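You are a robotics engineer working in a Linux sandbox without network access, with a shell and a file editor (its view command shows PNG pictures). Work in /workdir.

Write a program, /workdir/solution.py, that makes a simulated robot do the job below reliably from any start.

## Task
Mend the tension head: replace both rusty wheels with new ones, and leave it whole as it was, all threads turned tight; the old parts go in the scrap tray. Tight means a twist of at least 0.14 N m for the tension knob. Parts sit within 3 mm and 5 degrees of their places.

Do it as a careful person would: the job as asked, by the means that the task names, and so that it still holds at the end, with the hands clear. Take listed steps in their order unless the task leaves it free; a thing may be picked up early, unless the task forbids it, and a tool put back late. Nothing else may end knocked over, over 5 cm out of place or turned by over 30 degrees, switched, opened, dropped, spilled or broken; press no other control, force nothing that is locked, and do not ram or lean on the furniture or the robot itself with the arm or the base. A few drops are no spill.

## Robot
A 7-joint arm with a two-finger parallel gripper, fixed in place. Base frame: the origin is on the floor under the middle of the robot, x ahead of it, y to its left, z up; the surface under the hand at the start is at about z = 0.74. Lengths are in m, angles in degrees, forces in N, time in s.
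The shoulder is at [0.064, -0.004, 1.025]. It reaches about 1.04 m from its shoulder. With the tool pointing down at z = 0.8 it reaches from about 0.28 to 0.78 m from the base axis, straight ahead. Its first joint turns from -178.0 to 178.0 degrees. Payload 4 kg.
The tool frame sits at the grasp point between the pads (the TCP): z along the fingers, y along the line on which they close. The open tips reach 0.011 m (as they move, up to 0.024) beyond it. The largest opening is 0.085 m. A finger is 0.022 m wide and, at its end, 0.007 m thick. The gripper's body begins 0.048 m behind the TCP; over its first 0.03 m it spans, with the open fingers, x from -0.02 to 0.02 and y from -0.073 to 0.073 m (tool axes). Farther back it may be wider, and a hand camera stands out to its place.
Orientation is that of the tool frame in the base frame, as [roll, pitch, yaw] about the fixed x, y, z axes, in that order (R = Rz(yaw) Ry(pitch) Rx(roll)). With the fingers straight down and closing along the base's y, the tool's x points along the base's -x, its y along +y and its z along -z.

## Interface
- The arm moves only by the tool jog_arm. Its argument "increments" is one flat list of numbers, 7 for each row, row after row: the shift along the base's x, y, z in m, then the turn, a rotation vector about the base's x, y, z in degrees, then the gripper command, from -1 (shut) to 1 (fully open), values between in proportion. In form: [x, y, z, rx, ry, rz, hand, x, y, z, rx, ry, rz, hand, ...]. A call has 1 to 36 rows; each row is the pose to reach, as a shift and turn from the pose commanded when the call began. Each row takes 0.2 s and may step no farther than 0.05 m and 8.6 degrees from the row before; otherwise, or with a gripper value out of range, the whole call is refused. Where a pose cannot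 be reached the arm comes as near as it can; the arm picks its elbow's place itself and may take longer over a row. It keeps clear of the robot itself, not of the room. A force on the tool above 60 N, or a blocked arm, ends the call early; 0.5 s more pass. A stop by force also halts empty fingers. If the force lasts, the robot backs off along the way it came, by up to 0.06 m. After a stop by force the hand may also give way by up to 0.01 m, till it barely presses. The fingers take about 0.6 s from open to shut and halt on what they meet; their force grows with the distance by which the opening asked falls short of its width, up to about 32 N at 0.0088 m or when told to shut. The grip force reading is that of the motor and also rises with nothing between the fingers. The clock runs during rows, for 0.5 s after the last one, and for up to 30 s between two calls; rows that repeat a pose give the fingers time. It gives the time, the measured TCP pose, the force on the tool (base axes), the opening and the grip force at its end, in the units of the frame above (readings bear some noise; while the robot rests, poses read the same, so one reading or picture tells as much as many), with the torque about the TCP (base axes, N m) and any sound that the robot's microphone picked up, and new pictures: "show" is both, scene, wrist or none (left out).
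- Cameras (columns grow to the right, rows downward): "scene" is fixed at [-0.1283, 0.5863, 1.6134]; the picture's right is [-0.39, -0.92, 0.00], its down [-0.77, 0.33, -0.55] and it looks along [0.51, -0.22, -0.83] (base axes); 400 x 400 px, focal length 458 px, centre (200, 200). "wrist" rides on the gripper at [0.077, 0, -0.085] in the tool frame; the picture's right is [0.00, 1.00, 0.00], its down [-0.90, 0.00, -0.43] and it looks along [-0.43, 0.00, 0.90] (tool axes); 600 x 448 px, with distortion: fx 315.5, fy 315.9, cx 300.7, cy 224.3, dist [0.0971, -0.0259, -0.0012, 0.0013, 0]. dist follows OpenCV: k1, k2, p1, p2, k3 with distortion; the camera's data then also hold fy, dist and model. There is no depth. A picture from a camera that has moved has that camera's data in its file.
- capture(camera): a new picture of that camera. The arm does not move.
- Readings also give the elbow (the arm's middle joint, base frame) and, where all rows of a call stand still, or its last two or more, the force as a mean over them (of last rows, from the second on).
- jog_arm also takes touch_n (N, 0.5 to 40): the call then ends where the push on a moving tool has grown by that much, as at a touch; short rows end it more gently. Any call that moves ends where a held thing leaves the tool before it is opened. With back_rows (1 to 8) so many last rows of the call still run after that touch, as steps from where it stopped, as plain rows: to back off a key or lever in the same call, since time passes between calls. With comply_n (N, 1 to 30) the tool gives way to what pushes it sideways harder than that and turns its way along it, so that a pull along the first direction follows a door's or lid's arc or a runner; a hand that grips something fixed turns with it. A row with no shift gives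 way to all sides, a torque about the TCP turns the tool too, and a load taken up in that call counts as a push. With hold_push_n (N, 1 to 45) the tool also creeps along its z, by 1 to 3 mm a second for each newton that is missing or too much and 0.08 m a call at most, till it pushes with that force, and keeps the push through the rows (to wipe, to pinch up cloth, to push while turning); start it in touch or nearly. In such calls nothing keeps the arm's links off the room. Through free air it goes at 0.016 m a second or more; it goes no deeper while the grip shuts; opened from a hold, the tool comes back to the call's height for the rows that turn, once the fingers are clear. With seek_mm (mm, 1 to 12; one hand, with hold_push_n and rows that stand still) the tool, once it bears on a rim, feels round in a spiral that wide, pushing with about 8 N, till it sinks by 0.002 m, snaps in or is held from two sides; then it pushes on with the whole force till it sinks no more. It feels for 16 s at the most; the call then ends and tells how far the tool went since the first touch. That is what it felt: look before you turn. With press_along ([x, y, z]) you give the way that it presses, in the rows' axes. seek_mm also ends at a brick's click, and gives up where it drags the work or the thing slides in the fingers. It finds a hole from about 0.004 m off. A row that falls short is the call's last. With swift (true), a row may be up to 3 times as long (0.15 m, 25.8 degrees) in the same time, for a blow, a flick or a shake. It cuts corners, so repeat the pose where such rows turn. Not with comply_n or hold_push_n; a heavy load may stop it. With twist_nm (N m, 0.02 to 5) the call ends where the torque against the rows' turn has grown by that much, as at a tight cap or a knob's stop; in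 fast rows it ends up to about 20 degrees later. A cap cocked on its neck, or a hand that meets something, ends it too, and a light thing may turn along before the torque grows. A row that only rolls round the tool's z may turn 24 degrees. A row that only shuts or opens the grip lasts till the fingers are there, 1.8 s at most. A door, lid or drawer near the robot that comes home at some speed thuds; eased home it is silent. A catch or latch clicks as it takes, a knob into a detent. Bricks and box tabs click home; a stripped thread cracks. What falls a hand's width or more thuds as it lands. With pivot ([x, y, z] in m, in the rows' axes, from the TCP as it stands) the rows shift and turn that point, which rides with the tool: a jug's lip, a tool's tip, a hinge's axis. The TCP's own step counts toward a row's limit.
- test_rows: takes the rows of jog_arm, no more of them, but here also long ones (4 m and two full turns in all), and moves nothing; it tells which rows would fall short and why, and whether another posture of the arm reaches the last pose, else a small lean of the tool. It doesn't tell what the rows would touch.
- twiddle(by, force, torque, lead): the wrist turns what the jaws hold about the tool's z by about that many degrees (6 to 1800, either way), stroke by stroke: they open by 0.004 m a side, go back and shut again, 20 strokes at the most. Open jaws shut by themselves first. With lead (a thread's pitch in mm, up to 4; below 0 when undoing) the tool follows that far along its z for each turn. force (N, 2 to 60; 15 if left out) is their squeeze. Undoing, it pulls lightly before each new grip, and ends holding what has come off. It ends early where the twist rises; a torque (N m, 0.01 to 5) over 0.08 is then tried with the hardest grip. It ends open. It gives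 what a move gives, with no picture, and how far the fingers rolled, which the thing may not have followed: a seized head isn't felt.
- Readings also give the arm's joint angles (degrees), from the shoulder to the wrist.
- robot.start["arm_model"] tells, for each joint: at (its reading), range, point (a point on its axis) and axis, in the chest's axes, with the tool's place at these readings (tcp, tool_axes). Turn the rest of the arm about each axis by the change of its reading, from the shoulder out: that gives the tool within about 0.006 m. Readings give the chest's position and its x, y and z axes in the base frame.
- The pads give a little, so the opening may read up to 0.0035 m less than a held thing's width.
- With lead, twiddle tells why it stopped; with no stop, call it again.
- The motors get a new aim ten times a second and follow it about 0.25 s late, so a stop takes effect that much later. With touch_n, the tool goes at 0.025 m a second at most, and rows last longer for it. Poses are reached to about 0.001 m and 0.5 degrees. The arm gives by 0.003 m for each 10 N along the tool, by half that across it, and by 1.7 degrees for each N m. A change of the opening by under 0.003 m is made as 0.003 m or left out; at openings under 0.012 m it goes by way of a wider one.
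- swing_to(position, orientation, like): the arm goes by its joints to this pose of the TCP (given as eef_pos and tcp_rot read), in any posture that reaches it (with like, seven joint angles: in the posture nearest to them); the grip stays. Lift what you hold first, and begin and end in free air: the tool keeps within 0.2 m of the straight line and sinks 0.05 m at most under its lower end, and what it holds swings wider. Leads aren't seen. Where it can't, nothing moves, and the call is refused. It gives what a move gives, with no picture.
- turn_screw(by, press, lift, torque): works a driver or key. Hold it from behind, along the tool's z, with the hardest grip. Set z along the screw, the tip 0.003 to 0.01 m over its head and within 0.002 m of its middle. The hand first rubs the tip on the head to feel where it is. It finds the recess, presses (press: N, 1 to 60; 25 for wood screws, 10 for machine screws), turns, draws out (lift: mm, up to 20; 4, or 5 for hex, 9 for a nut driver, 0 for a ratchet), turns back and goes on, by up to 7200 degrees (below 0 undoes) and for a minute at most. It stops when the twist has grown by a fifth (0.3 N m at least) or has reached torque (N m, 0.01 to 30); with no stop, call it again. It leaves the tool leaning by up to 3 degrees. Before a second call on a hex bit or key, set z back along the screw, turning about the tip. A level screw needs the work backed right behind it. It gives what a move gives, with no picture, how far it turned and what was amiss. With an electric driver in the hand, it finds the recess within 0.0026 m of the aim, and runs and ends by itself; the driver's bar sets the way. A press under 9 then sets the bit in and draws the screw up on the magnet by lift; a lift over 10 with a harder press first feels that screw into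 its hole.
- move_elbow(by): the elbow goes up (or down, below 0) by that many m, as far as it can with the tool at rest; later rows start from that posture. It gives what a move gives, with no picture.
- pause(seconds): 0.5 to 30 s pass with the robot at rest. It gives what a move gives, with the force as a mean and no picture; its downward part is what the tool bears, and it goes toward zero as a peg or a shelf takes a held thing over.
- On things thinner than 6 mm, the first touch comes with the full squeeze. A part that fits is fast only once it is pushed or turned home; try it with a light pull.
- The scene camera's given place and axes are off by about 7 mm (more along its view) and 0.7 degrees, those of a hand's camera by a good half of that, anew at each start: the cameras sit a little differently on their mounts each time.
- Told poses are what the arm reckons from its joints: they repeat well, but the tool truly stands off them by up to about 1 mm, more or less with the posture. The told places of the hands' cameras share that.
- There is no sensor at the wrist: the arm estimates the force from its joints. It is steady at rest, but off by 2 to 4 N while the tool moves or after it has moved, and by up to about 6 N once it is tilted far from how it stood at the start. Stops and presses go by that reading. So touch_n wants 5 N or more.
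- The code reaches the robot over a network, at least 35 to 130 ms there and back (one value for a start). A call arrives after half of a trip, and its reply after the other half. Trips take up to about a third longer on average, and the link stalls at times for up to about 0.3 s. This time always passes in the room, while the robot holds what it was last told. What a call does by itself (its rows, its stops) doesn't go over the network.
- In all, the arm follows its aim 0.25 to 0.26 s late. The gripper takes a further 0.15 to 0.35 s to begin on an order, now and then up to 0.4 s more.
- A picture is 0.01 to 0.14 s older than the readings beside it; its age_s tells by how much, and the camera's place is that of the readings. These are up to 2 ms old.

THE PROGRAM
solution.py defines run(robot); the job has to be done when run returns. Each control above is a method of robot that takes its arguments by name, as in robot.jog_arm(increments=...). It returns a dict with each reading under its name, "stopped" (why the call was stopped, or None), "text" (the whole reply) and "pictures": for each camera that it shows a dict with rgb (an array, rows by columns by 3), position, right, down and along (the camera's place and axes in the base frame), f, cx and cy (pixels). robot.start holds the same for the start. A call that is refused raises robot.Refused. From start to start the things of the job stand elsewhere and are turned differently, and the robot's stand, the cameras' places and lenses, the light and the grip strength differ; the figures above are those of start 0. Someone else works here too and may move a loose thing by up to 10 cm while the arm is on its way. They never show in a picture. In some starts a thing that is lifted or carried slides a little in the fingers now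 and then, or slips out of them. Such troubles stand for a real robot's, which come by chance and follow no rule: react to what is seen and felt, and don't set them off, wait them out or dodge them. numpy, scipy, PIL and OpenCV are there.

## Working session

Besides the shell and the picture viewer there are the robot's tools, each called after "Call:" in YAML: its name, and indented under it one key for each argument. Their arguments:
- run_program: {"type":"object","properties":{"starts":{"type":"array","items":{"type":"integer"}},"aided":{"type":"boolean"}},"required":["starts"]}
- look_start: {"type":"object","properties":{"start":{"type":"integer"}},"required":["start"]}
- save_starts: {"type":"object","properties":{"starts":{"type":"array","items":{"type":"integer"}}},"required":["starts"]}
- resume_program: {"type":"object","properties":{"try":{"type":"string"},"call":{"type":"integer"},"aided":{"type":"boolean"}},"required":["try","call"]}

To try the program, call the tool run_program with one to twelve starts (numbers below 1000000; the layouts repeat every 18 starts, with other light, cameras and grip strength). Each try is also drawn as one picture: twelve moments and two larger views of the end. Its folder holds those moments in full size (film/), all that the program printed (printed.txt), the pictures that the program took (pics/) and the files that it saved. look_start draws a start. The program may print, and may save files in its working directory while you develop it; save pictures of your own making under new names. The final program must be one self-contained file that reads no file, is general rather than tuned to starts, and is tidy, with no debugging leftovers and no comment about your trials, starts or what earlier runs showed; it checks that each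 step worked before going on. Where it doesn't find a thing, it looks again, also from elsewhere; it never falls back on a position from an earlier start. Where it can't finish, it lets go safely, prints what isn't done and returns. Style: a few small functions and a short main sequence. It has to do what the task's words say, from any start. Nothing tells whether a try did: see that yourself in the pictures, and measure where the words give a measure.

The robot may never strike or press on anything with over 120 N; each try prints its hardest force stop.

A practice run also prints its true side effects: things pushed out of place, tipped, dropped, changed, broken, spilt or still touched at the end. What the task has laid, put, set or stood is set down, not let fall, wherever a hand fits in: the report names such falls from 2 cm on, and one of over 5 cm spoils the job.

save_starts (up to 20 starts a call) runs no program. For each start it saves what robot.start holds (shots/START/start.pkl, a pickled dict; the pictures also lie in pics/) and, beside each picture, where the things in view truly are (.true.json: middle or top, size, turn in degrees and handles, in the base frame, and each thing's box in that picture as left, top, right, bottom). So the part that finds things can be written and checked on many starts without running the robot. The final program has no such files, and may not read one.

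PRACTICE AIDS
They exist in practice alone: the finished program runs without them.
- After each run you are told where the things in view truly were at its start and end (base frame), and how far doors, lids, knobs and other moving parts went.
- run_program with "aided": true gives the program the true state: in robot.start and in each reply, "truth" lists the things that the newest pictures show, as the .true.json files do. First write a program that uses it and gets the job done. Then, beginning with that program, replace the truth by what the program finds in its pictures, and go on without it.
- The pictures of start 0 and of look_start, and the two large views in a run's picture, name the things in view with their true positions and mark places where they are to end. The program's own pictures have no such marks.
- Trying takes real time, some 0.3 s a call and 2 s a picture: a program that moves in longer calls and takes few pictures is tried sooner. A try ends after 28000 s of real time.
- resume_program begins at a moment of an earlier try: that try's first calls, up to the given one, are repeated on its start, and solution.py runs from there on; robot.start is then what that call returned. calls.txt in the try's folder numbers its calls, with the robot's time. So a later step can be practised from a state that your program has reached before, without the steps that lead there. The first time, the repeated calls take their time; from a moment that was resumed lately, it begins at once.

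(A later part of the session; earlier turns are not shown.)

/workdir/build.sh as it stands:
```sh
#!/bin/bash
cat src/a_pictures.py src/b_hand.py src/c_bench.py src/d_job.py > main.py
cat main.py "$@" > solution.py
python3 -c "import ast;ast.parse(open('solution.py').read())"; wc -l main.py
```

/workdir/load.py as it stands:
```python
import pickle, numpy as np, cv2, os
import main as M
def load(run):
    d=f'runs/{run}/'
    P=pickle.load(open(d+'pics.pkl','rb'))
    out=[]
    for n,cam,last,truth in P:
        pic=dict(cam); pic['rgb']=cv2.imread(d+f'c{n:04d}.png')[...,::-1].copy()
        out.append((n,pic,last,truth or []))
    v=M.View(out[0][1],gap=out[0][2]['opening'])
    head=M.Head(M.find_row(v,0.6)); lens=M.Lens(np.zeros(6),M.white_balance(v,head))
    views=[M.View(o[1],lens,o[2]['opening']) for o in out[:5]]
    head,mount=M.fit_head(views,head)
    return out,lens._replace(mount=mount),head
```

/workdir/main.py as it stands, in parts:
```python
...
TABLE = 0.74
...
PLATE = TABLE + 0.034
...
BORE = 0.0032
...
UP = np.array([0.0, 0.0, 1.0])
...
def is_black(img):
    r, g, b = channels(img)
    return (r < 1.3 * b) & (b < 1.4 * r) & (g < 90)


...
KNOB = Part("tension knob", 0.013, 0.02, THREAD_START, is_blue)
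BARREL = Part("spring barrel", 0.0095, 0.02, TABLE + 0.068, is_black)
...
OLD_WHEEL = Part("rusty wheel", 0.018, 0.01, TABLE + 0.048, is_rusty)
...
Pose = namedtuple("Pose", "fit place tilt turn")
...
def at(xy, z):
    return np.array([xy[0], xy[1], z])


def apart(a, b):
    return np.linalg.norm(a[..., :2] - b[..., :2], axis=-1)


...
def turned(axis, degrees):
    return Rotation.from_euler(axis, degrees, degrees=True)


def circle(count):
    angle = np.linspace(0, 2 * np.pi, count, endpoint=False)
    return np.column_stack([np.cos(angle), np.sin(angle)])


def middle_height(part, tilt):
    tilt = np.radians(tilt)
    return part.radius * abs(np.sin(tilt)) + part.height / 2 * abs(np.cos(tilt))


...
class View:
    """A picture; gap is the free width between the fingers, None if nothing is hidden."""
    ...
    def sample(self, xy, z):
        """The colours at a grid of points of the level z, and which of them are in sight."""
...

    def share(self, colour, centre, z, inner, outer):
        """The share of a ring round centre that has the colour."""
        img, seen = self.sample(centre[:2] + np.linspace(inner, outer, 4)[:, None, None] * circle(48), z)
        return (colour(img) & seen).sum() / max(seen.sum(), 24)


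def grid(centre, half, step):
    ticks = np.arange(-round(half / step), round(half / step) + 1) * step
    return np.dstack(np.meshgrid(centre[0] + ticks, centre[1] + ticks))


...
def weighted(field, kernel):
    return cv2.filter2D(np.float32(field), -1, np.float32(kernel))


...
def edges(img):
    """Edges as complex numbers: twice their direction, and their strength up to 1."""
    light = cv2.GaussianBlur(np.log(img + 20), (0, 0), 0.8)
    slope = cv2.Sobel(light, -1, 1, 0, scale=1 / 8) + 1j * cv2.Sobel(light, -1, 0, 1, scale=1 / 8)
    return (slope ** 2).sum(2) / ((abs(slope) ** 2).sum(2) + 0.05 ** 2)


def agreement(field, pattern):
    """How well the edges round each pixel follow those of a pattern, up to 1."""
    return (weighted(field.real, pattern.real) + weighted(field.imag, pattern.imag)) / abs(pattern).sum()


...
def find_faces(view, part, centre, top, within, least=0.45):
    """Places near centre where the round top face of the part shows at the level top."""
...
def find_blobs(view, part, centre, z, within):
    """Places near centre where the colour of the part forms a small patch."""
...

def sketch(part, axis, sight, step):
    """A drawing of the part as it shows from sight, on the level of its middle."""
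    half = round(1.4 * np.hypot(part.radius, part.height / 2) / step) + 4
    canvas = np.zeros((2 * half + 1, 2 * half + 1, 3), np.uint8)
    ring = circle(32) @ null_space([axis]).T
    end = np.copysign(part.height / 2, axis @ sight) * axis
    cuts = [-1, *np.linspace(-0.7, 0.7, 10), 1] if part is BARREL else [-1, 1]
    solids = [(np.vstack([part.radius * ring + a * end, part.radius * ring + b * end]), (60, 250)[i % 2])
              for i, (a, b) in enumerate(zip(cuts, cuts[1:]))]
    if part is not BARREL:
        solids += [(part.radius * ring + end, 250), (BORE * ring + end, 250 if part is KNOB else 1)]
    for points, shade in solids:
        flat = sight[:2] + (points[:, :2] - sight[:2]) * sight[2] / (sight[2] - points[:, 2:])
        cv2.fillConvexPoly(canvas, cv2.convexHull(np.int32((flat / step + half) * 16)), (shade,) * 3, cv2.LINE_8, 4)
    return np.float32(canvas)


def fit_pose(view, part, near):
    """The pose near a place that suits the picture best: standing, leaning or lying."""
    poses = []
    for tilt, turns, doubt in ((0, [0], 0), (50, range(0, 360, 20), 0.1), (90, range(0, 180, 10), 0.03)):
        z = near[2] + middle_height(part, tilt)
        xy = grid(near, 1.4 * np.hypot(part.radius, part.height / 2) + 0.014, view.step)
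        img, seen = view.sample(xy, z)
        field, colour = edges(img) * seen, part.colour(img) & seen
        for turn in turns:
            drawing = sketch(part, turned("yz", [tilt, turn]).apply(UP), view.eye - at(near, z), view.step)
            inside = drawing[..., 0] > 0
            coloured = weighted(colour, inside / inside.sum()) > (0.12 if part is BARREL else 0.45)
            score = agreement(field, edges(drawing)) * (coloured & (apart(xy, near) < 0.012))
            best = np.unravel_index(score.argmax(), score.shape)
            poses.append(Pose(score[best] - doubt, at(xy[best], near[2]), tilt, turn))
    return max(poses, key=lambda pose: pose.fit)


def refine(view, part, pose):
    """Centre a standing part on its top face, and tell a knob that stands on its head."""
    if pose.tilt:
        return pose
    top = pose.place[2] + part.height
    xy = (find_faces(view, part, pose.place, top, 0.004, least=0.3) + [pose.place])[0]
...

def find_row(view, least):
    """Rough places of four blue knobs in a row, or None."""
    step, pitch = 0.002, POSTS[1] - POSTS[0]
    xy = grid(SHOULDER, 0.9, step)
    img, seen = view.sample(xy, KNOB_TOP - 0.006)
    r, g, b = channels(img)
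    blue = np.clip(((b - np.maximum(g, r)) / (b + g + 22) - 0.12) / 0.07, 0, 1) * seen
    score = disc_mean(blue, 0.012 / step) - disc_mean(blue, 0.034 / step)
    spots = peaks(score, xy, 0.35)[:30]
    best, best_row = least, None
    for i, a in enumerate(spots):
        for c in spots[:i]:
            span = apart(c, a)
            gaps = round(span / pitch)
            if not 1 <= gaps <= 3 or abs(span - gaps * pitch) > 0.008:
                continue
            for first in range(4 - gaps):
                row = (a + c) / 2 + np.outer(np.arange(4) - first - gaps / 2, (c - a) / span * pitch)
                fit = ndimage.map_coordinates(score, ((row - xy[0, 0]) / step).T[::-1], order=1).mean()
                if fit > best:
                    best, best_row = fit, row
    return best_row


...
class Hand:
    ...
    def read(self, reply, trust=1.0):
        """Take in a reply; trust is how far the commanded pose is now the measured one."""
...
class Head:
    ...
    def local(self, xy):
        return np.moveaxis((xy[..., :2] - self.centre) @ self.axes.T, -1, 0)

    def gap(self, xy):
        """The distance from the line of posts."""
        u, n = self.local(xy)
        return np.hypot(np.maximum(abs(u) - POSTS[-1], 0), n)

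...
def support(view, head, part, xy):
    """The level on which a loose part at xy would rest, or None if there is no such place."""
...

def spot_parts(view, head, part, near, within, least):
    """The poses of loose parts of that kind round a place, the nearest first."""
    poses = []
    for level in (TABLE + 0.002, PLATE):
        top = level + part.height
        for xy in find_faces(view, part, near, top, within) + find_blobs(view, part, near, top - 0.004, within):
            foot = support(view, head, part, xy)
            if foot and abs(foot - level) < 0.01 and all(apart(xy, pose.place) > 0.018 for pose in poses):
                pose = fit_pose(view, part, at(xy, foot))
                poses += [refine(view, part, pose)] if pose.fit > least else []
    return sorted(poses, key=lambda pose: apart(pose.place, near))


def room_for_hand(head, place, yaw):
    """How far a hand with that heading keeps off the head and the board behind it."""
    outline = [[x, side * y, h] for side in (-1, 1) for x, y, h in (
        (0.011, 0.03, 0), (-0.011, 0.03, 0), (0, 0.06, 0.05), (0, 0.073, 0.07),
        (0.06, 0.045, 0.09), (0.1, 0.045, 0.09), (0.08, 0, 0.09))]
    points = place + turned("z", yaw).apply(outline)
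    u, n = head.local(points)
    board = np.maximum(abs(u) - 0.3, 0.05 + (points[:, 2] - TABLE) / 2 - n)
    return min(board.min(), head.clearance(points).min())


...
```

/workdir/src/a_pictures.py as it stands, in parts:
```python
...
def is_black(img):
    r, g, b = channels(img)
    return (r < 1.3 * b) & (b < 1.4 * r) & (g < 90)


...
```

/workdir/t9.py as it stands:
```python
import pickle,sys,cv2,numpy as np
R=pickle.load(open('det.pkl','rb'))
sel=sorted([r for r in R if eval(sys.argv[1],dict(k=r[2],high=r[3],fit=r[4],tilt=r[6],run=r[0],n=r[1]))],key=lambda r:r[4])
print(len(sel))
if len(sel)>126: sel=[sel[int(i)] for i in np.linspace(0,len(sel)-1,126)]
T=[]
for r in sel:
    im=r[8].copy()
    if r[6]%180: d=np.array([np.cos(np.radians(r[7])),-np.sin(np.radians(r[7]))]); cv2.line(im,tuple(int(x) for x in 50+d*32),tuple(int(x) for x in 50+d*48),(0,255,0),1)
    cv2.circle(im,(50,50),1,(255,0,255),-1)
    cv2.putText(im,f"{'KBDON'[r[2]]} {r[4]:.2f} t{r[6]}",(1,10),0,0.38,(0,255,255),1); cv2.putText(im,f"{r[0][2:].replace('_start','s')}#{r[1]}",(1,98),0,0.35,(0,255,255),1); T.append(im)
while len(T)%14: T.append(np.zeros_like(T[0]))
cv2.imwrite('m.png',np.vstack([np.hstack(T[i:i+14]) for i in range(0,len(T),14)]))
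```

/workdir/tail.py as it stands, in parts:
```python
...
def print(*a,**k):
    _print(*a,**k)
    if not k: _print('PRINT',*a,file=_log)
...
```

View /workdir/m.png

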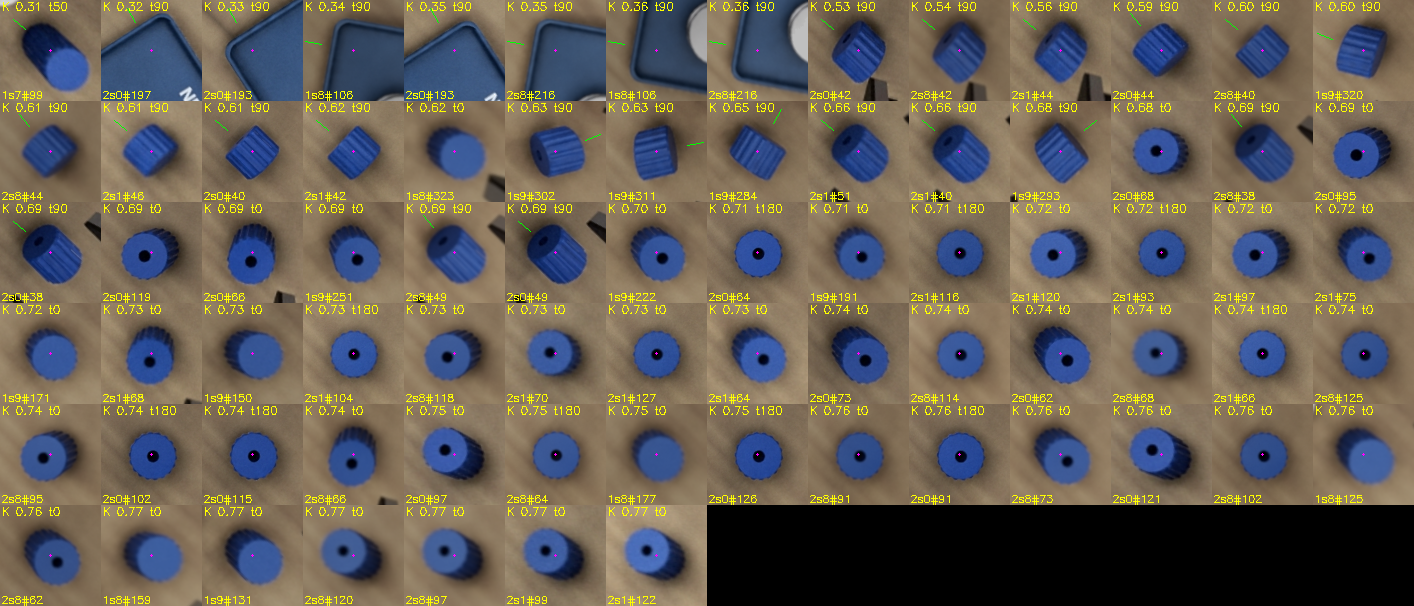

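```bash
cd /workdir && ls src det.pkl && wc -l src/*
```

```text
det.pkl

src:
a_pictures.py
b_hand.py
c_bench.py
d_job.py
  337 src/a_pictures.py
  156 src/b_hand.py
  285 src/c_bench.py
  188 src/d_job.py
  966 total
```

```bash
cd /workdir && python3 t9.py "k==1 and not high" && cp m.png m1.png && python3 t9.py "k==2 and not high" && cp m.png m2.png && python3 t9.py "k>=3 and not high" && cp m.png m3.png && python3 t9.py "high and fit>0.33" && cp m.png m4.png
```

```text
47
43
108
255
```

View /workdir/m1.png

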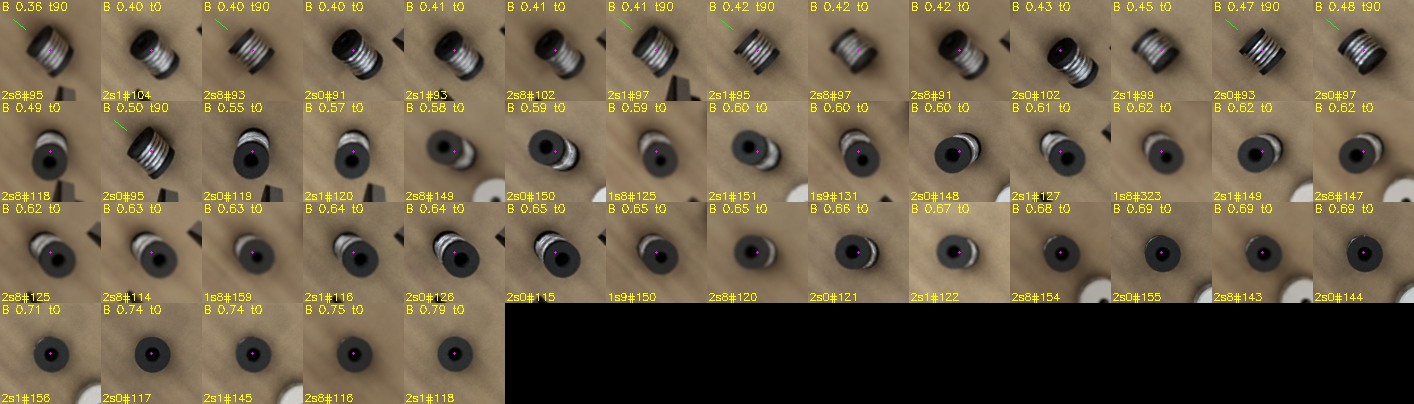

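View /workdir/m2.png

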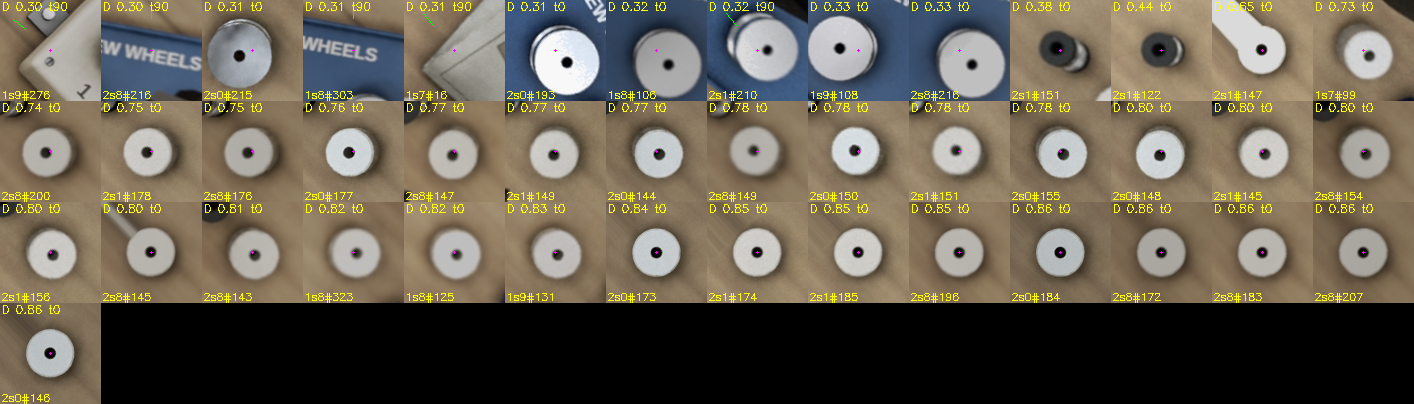

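View /workdir/m3.png

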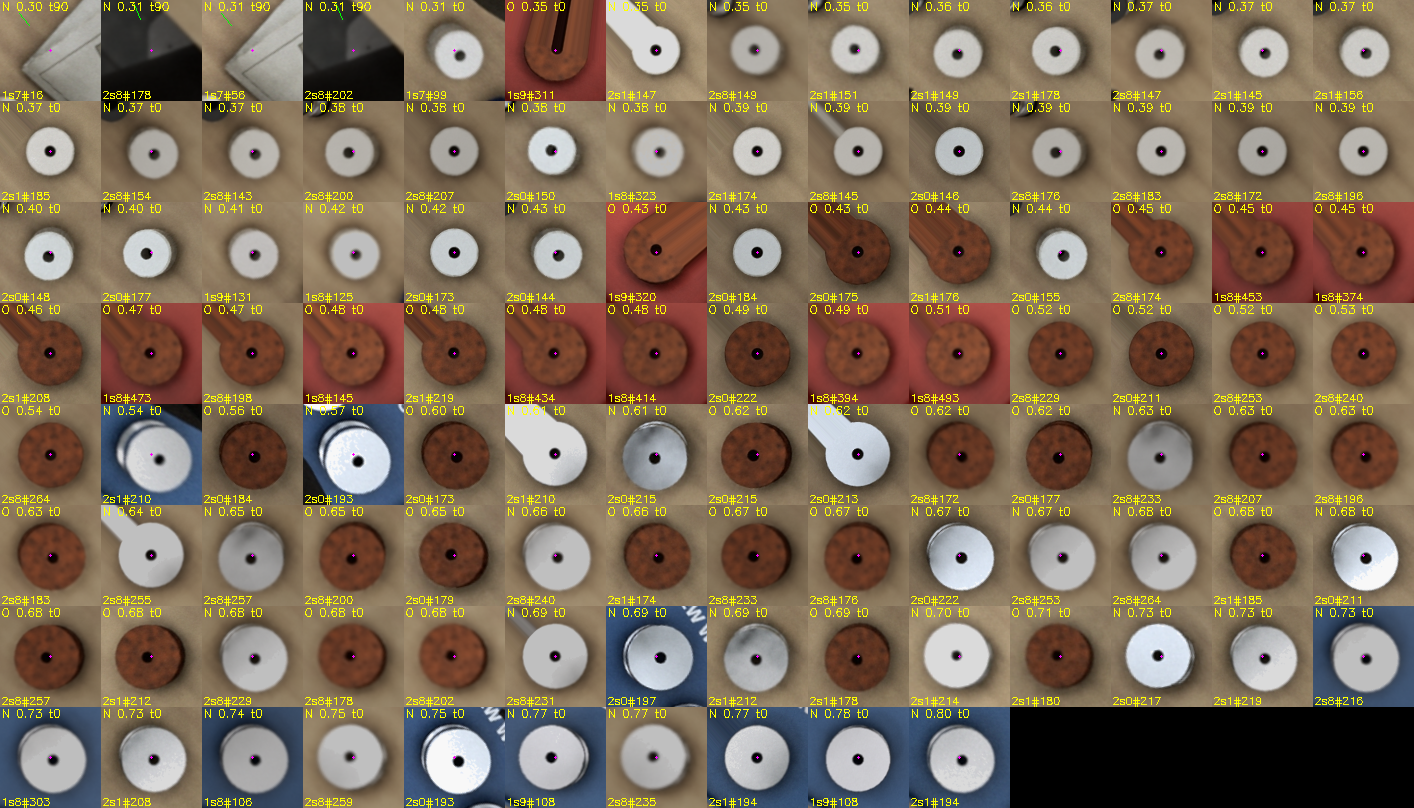

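View /workdir/m4.png

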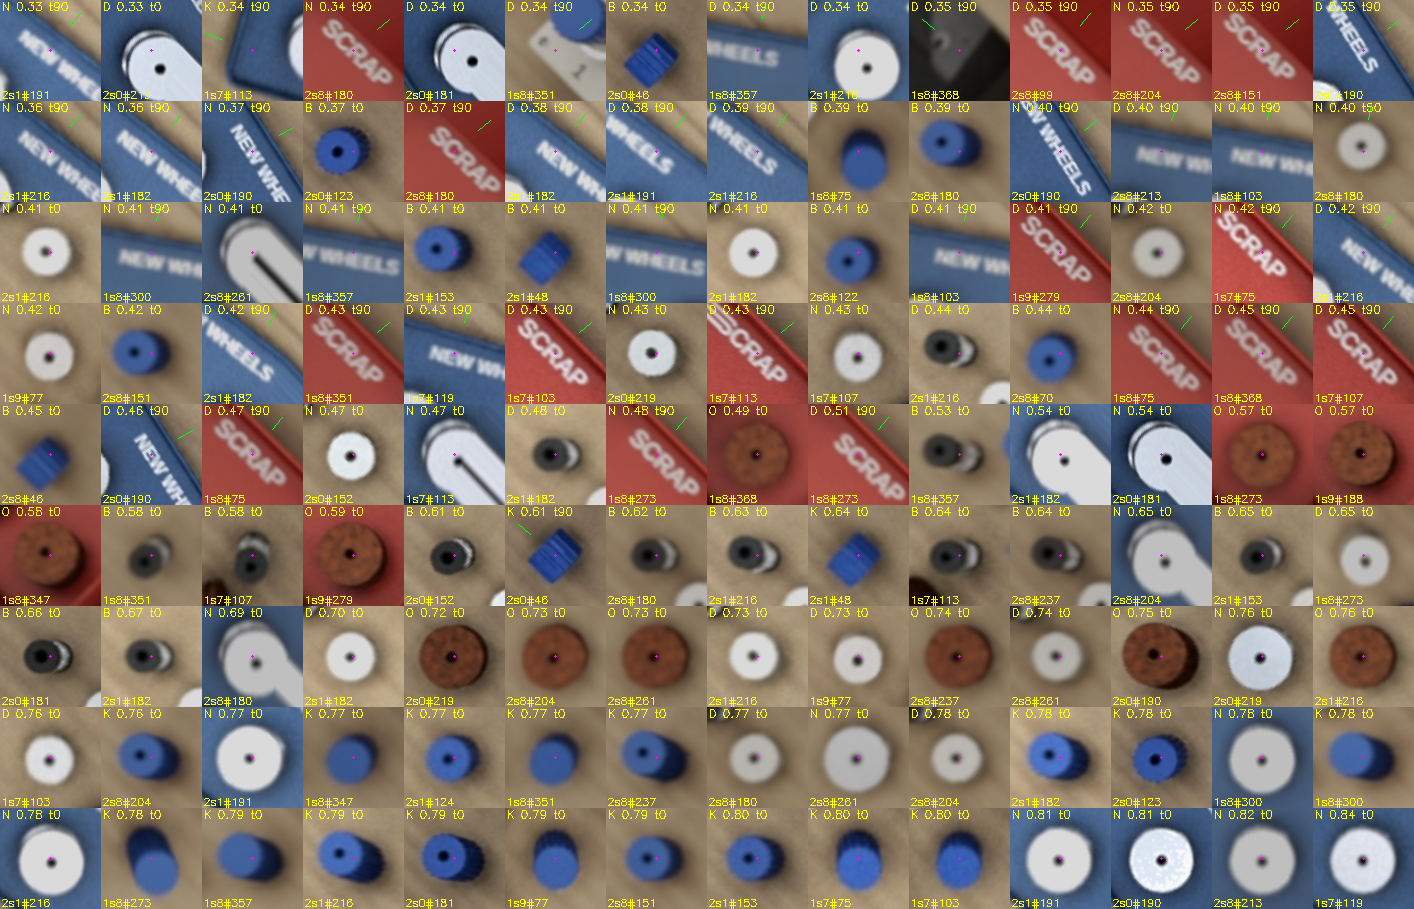

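```bash
cd /workdir && python3 - <<'E'
import re
s=open('src/a_pictures.py').read()
old=s[s.index('def sketch('):s.index('def find_row(')]
new='''def sketch(part, axis, sight, step):
    """The part as it shows from sight, on the level of its middle; red marks where its colour shows."""
    half = round(1.4 * np.hypot(part.radius, part.height / 2) / step) + 4
    canvas = np.zeros((2 * half + 1, 2 * half + 1, 3), np.uint8)
    ring = circle(32) @ null_space([axis]).T
    end = np.copysign(part.height / 2, axis @ sight) * axis
    dark, light, other, r = (255, 0, 0), (255, 255, 0), (0, 0, 255), part.radius
    solids = [(r, -1, 1, dark), (r, 1, 1, light), (BORE, 1, 1, light if part is KNOB else other)]
    if part is BARREL:
        solids = [(r, -1, -CAP, dark), (COIL * r, -CAP, CAP, other), (r, CAP, 1, dark)]
    for radius, a, b, shade in solids:
        points = np.vstack([radius * ring + a * end, radius * ring + b * end])
        flat = sight[:2] + (points[:, :2] - sight[:2]) * sight[2] / (sight[2] - points[:, 2:])
        cv2.fillConvexPoly(canvas, cv2.convexHull(np.int32((flat / step + half) * 16)), shade, cv2.LINE_8, 4)
    return np.float32(canvas)

CAP, COIL = 0.7, 0.87

def fit_pose(view, part, near):
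    """The pose near a place that suits the picture best: standing, leaning or lying."""
    poses = []
    for tilt, turns, doubt in ((0, [0], 0), (50, range(0, 360, 20), 0.1), (90, range(0, 180, 10), 0.02)):
        z = near[2] + middle_height(part, tilt)
        xy = grid(near, 1.4 * np.hypot(part.radius, part.height / 2) + 0.014, view.step)
        img, seen = view.sample(xy, z)
        field, colour, close = edges(img) * seen, part.colour(img) & seen, apart(xy, near) < 0.012
        for turn in turns:
            drawing = sketch(part, turned("yz", [tilt, turn]).apply(UP), view.eye - at(near, z), view.step)
            cover = weighted(colour, drawing[..., 0] / drawing[..., 0].sum())
            score = agreement(field, edges(drawing)) * np.minimum(cover / 0.8, 1) * close
            best = np.unravel_index(score.argmax(), score.shape)
            poses.append(Pose(score[best] - doubt, at(xy[best], near[2]), tilt, turn))
    return max(poses, key=lambda pose: pose.fit)


def refine(view, part, pose):
    """Centre a standing part on its top face, and tell by its dark bore a knob on its head."""
    if pose.tilt:
        return pose
    top = pose.place[2] + part.height
    xy = (find_faces(view, part, pose.place, top, 0.004, least=0.3) + [pose.place])[0]
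    middle, face = (view.ring(xy, top, *radii)[0].mean() for radii in ((0, 0.002), (0.006, 0.009)))
    return Pose(pose.fit, at(xy, pose.place[2]), 180 if part is KNOB and middle < 0.7 * face else 0, 0)


'''
s=s.replace(old,new)
s=s.replace('''    def share(self, colour, centre, z, inner, outer):
        """The share of a ring round centre that has the colour."""
        img, seen = self.sample(centre[:2] + np.linspace(inner, outer, 4)[:, None, None] * circle(48), z)
        return''','''    def ring(self, centre, z, inner, outer):
        return self.sample(centre[:2] + np.linspace(inner, outer, 4)[:, None, None] * circle(48), z)

    def share(self, colour, *ring):
        """The share of a ring (centre, level, inner and outer radius) that has the colour."""
        img, seen = self.ring(*ring)
        return''')
open('src/a_pictures.py','w').write(s)
E
./build.sh tail.py; cat > t10.py <<'E'
from main import *
import main as M
from load import load
C=[]
for run,ns,c,st in (('012_start0',(91,93,95,97,99,102),(0.203,0.424),(115,117,119,121,123)),('012_start1',(93,95,97,99,101,104),(0.269,0.561),(116,118,120,122,124)),('012_start8',(91,93,95,97,99,102),(0.274,0.352),(114,116,118,120,122))):
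    out,lens,head=load(run)
    for n,pic,last,truth in out:
        if n in ns+st: C.append((n in ns,View(pic,lens,last['opening']),np.array(c),head))
for M.CAP,M.COIL in ((0.7,0.87),(0.6,0.87),(0.7,0.75)):
    R=[]
    for lying,v,c,head in C:
        ps=spot_parts(v,head,BARREL,c,0.025,0.1)
        R.append((lying,*( (round(float(ps[0].fit),2),ps[0].tilt,ps[0].turn) if ps else (0,0,0))))
    print(M.CAP,M.COIL); print([r[1:] for r in R if r[0]]); print([r[1:3] for r in R if not r[0]])
E
python3 t10.py
```

```text
969 main.py
0.7 0.87
[(0.44, 90, 140), (0.32, 90, 140), (0.37, 90, 140), (0.35, 90, 140), (0.27, 90, 140), (0.45, 90, 140), (0.57, 90, 140), (0.31, 90, 140), (0.4, 90, 140), (0.39, 90, 140), (0.26, 90, 140), (0.59, 90, 140), (0.35, 90, 140), (0.32, 90, 140), (0.33, 90, 140), (0.34, 90, 140), (0.16, 90, 140), (0.36, 90, 140)]
[(0.71, 0), (0.74, 0), (0.71, 0), (0.73, 0), (0.72, 0), (0.71, 0), (0.8, 0), (0.73, 0), (0.77, 0), (0.67, 0), (0.72, 0), (0.77, 0), (0.63, 0), (0.73, 0), (0.62, 0)]
0.6 0.87
[(0.43, 90, 140), (0.35, 90, 130), (0.36, 90, 140), (0.38, 90, 140), (0.27, 90, 130), (0.43, 90, 140), (0.51, 90, 140), (0.35, 90, 140), (0.37, 90, 140), (0.37, 90, 140), (0.24, 90, 140), (0.51, 90, 140), (0.3, 90, 140), (0.33, 90, 140), (0.29, 90, 140), (0.29, 90, 140), (0.16, 90, 130), (0.31, 90, 140)]
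[(0.69, 0), (0.74, 0), (0.7, 0), (0.75, 0), (0.71, 0), (0.68, 0), (0.8, 0), (0.71, 0), (0.78, 0), (0.68, 0), (0.7, 0), (0.77, 0), (0.61, 0), (0.72, 0), (0.58, 0)]
0.7 0.75
[(0.4, 90, 140), (0.29, 90, 140), (0.32, 90, 140), (0.33, 90, 140), (0.27, 90, 140), (0.4, 90, 140), (0.55, 90, 140), (0.3, 90, 140), (0.35, 90, 140), (0.37, 90, 140), (0.27, 90, 140), (0.55, 90, 140), (0.32, 90, 140), (0.31, 90, 140), (0.31, 90, 140), (0.34, 90, 140), (0.15, 90, 140), (0.34, 90, 140)]
[(0.65, 0), (0.74, 0), (0.65, 0), (0.71, 0), (0.68, 0), (0.64, 0), (0.8, 0), (0.67, 0), (0.74, 0), (0.65, 0), (0.66, 0), (0.77, 0), (0.54, 0), (0.69, 0), (0.55, 0)]
```

```bash
cd /workdir && cat > t11.py <<'E'
from main import *
import main as M
from load import load
C=[]
for run,ns,c in (('012_start0',(91,93,95,97,99),(0.203,0.424)),('012_start1',(93,95,97,99,101),(0.269,0.561)),('012_start8',(91,93,95,97,99),(0.274,0.352))):
    out,lens,head=load(run)
    for n,pic,last,truth in out:
        if n in ns: C.append((View(pic,lens,last['opening']),np.array(c)))
T=[]
for v,c in C:
    z=TABLE+0.0095; xy=grid(c,0.03,v.step); img,seen=v.sample(xy,z)
    d=sketch(BARREL,turned('yz',[90,137]).apply(UP),v.eye-at(c,z),v.step)
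    e=agreement(edges(img),edges(d))*(apart(xy,c)<0.006); b=np.unravel_index(e.argmax(),e.shape)
    cov=weighted(is_black(img),d[...,0]/d[...,0].sum())
    print(round(e[b],2),round(cov[b],2),end=' | ')
    h=len(d)//2; crop=img[b[0]-h:b[0]+h+1,b[1]-h:b[1]+h+1]
    if crop.shape!=d.shape: continue
    o=crop.copy(); o[abs(edges(d))>0.97]*=1; m=np.dstack([is_black(crop)*255.]*3); ov=crop*0.6+d*0.4
    T.append(np.vstack([cv2.resize(np.clip(x,0,255).astype(np.uint8)[...,::-1],(90,90),interpolation=0) for x in (crop,ov,m)]))
cv2.imwrite('m.png',np.hstack(T))
E
python3 t11.py
```

```text
0.66 0.6 | 0.45 0.8 | 0.61 0.61 | 0.6 0.56 | 0.52 0.46 | 0.7 0.68 | 0.44 0.74 | 0.64 0.64 | 0.63 0.56 | 0.53 0.41 | 0.72 0.43 | 0.51 0.69 | 0.65 0.48 | 0.67 0.45 | 0.47 0.29 | 
```

View /workdir/m.png

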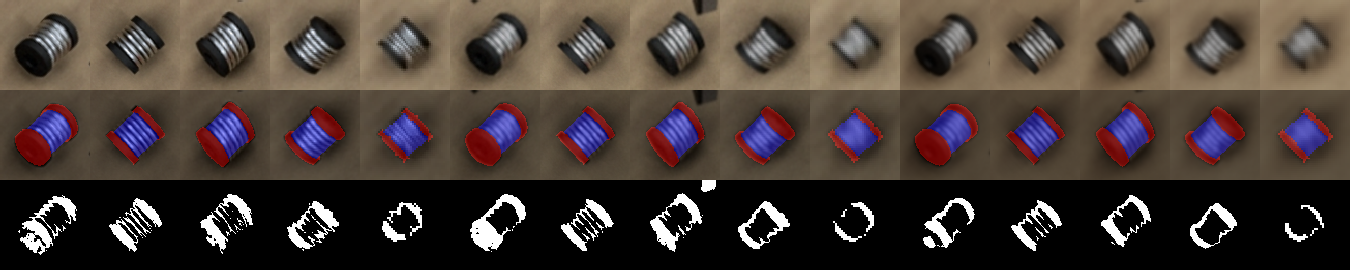

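```bash
cd /workdir && python3 - <<'E'
s=open('src/a_pictures.py').read()
s=s.replace("return (r < 1.3 * b) & (b < 1.4 * r) & (g < 90)","return (r < 1.25 * b + 12) & (b < 1.4 * r) & (g < 95)")
s=s.replace("[(r, -1, -CAP, dark), (COIL * r, -CAP, CAP, other), (r, CAP, 1, dark)]","[(r, -1, -0.7, dark), (0.9 * r, -0.7, 0.7, other), (r, 0.7, 1, dark)]").replace("\nCAP, COIL = 0.7, 0.87\n","\n")
open('src/a_pictures.py','w').write(s)
E
./build.sh tail.py; python3 t11.py; echo; sed -i 's/^for M.CAP.*/for M.CAP,M.COIL in ((0,0),):/' t10.py; python3 t10.py; time python3 t8.py 012_start8 011_start7 011_start9 012_start0
```

```text
968 main.py
0.67 0.97 | 0.46 0.98 | 0.62 0.97 | 0.61 0.96 | 0.52 0.8 | 0.69 0.98 | 0.43 0.99 | 0.64 0.98 | 0.63 0.98 | 0.55 0.78 | 0.72 0.95 | 0.51 0.95 | 0.66 0.91 | 0.66 0.86 | 0.47 0.68 | 
0 0
[(0.39, 0, 0), (0.36, 90, 130), (0.51, 90, 140), (0.53, 90, 140), (0.5, 90, 140), (0.45, 0, 0), (0.57, 90, 140), (0.37, 90, 130), (0.54, 90, 140), (0.58, 90, 140), (0.51, 90, 140), (0.3, 0, 0), (0.36, 0, 0), (0.39, 90, 130), (0.57, 90, 140), (0.61, 90, 140), (0.37, 90, 140), (0.34, 0, 0)]
[(0.72, 0), (0.74, 0), (0.72, 0), (0.74, 0), (0.73, 0), (0.73, 0), (0.8, 0), (0.74, 0), (0.77, 0), (0.69, 0), (0.73, 0), (0.77, 0), (0.68, 0), (0.72, 0), (0.68, 0)]
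404 time low 0.5145182114203 high 2.223062170876397 18.41910672187805
real	4m58.283s
user	9m19.799s
sys	0m5.449s
```

```bash
cd /workdir && python3 t9.py "not high and fit<0.62" && cp m.png m1.png && python3 t9.py "high and fit<0.66" && cp m.png m2.png && python3 - <<'E'
import pickle,collections
R=pickle.load(open('/workdir/det.pkl','rb'))
print([(r[0],r[1],r[6],round(r[4],2)) for r in R if r[2]==3 and r[0]=='011_start7'])
print(collections.Counter((r[0],r[6],r[3]) for r in R if r[2]==0 and r[4]>0.5))
E
```

```text
57
166
[]
Counter({('012_start8', 180, False): 13, ('012_start0', 180, False): 13, ('012_start8', 180, True): 8, ('012_start0', 180, True): 6, ('012_start8', 90, False): 5, ('011_start9', 90, False): 5, ('012_start0', 90, False): 5, ('011_start7', 0, True): 4, ('011_start9', 0, False): 3, ('011_start9', 180, False): 3, ('012_start8', 90, True): 1, ('011_start9', 0, True): 1, ('011_start9', 180, True): 1, ('011_start9', 90, True): 1, ('012_start0', 90, True): 1})
```

View /workdir/m1.png

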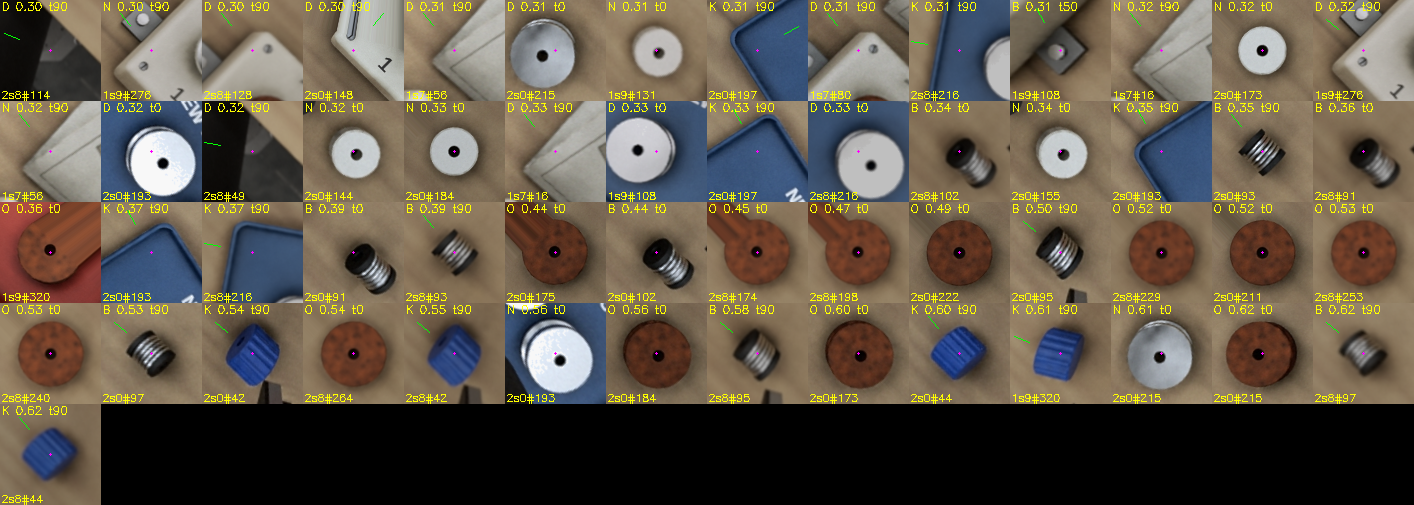

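View /workdir/m2.png

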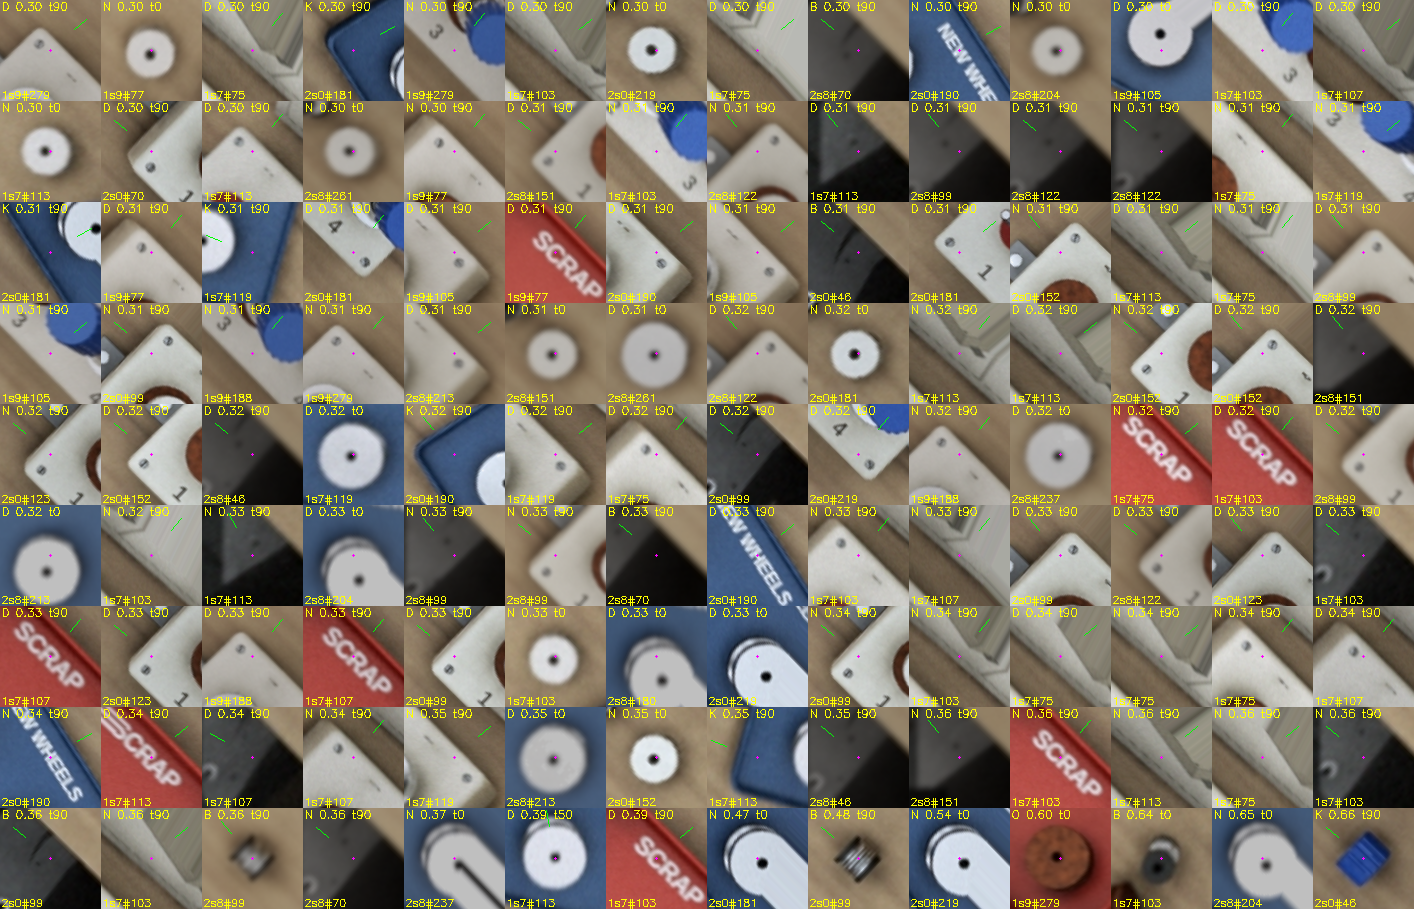

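```bash
cd /workdir && python3 - <<'E'
s=open('src/a_pictures.py').read()
s=s.replace("(0.9 * r, -0.7, 0.7, other)","(0.9 * r, -0.7, 0.7, (0, 0, 0))")
s=s.replace("(90, range(0, 180, 10), 0.02)","(90, range(0, 180, 6), 0.02)")
s=s.replace("part.height / 2) + 0.014, view.step)","part.height / 2) + 0.02, view.step)").replace("apart(xy, near) < 0.012","apart(xy, near) < 0.018")
open('src/a_pictures.py','w').write(s)
s=open('src/c_bench.py').read()
old=s[s.index('def spot_parts('):s.index('def room_for_hand(')]
new='''def spot_parts(view, head, part, near, within, least):
    """The poses of loose parts of that kind round a place, the nearest first."""
    poses = []
    for level in (TABLE + 0.002, PLATE):
        top = level + part.height
        for xy in find_faces(view, part, near, top, within) + find_blobs(view, part, near, top - 0.004, within):
            foot = support(view, head, part, xy)
            if foot and abs(foot - level) < 0.01 and all(apart(xy, pose.place) > 0.018 for pose in poses):
                pose = fit_pose(view, part, at(xy, foot))
                if pose.fit > least and support(view, head, part, pose.place[:2]):
                    poses.append(refine(view, part, pose))
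    return sorted(poses, key=lambda pose: apart(pose.place, near))


'''
s=s.replace(old,new)
open('src/c_bench.py','w').write(s)
E
./build.sh tail.py; python3 t10.py; cat > t12.py <<'E'
from main import *
from load import load
out,lens,head=load('011_start7'); T=[]
for n,pic,last,truth in out:
    if n>=99:
        v=View(pic,lens,last['opening']); tip=np.array(last['eef_pos'])
        print(n,[(t['centre'],t.get('tilt')) for t in truth if t['name']=='rusty wheel' and t['centre'][2]<0.78])
        for xy in find_blobs(v,OLD_WHEEL,tip,0.748,0.35):
            if head.gap(xy)>0.08: print('   ',xy.round(3),head.local(xy).round(3),support(v,head,OLD_WHEEL,xy),fit_pose(v,OLD_WHEEL,at(xy,TABLE)))
        if n in (99,103,107): T.append(np.clip(v.rgb,0,255).astype(np.uint8)[...,::-1])
cv2.imwrite('m.png',np.hstack(T))
E
python3 t12.py
```

```text
969 main.py
0 0
[(0.61, 90, 138), (0.6, 90, 138), (0.62, 90, 138), (0.66, 90, 138), (0.53, 90, 138), (0.61, 90, 138), (0.72, 90, 138), (0.56, 90, 138), (0.62, 90, 138), (0.69, 90, 138), (0.56, 90, 138), (0.71, 90, 138), (0.66, 90, 138), (0.61, 90, 138), (0.63, 90, 138), (0.71, 90, 138), (0.43, 90, 138), (0.71, 90, 138)]
[(0.72, 0), (0.74, 0), (0.71, 0), (0.75, 0), (0.72, 0), (0.74, 0), (0.8, 0), (0.74, 0), (0.77, 0), (0.68, 0), (0.73, 0), (0.77, 0), (0.67, 0), (0.71, 0), (0.67, 0)]
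99 []
103 []
    [0.247 0.375] [-0.14 -0.18] 0.74 Pose(fit=np.float32(0.037210327), place=array([0.24137734, 0.36615579, 0.74      ]), tilt=0, turn=0)
107 []
    [0.246 0.375] [-0.14  -0.181] 0.74 Pose(fit=np.float32(0.027333293), place=array([0.24242842, 0.36581304, 0.74      ]), tilt=0, turn=0)
113 []
    [0.247 0.378] [-0.142 -0.179] 0.74 Pose(fit=np.float32(0.04620414), place=array([0.24092681, 0.36779561, 0.74      ]), tilt=0, turn=0)
    [0.367 0.584] [-0.205  0.051] 0.74 Pose(fit=np.float32(0.022187004), place=array([0.350825  , 0.59087458, 0.74      ]), tilt=0, turn=0)
    [0.308 0.521] [-0.201 -0.035] 0.74 Pose(fit=np.float32(0.013437197), place=array([0.30986731, 0.51546715, 0.74      ]), tilt=90, turn=120)
119 []
```

View /workdir/m.png

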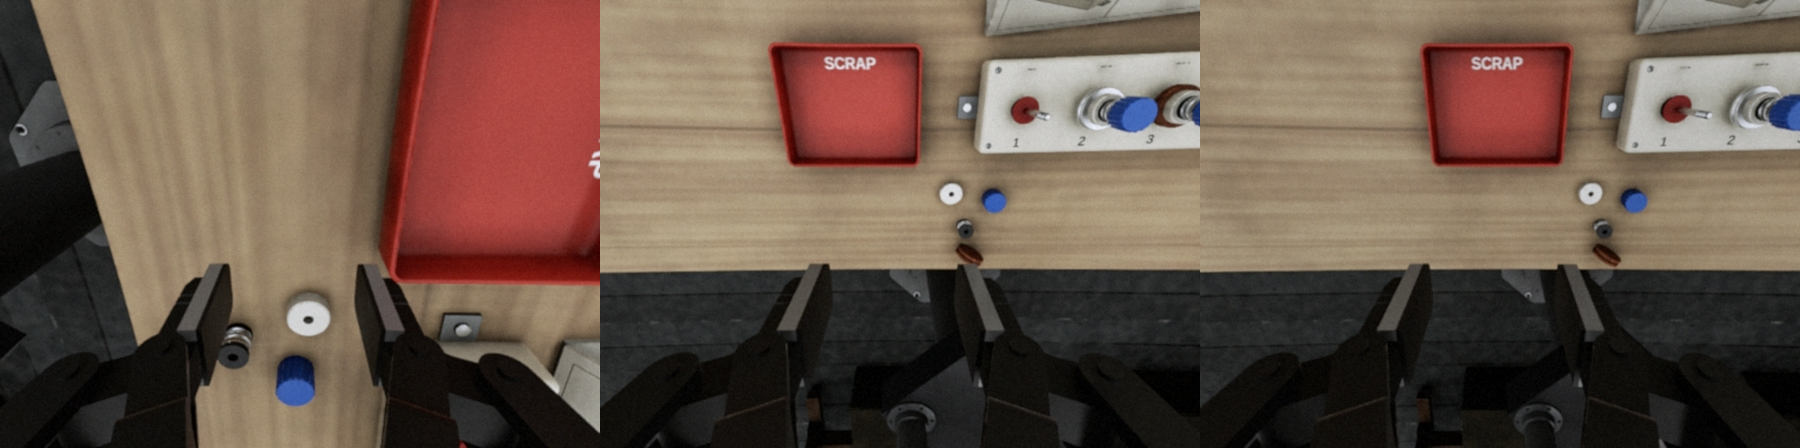

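```bash
cd /workdir && sed -i "s/v=View(pic,lens,last\['opening'\])/v=View(pic,lens)/; s/if n in (99,103,107): T.append.*/if n in (103,107,113): img=v.sample(grid([0.238,0.365],0.04,0.0003),0.758)[0]; T+= [np.clip(img,0,255).astype(np.uint8)[...,::-1],np.dstack([is_rusty(img).astype(np.uint8)*255]*3)]/" t12.py && python3 t12.py
```

```text
99 []
103 []
    [0.245 0.363] [-0.133 -0.191] 0.74 Pose(fit=np.float32(0.6144239), place=array([0.24757387, 0.36850447, 0.74      ]), tilt=90, turn=12)
107 []
    [0.245 0.361] [-0.132 -0.192] 0.74 Pose(fit=np.float32(0.7159621), place=array([0.24682685, 0.36845532, 0.74      ]), tilt=90, turn=12)
113 []
    [0.237 0.367] [-0.141 -0.193] 0.74 Pose(fit=np.float32(0.6860529), place=array([0.24938444, 0.36892247, 0.74      ]), tilt=90, turn=18)
    [0.367 0.584] [-0.205  0.051] 0.74 Pose(fit=np.float32(0.022187004), place=array([0.350825  , 0.59087458, 0.74      ]), tilt=0, turn=0)
    [0.308 0.521] [-0.201 -0.035] 0.74 Pose(fit=np.float32(0.013437197), place=array([0.30986731, 0.51546715, 0.74      ]), tilt=90, turn=120)
119 []
```

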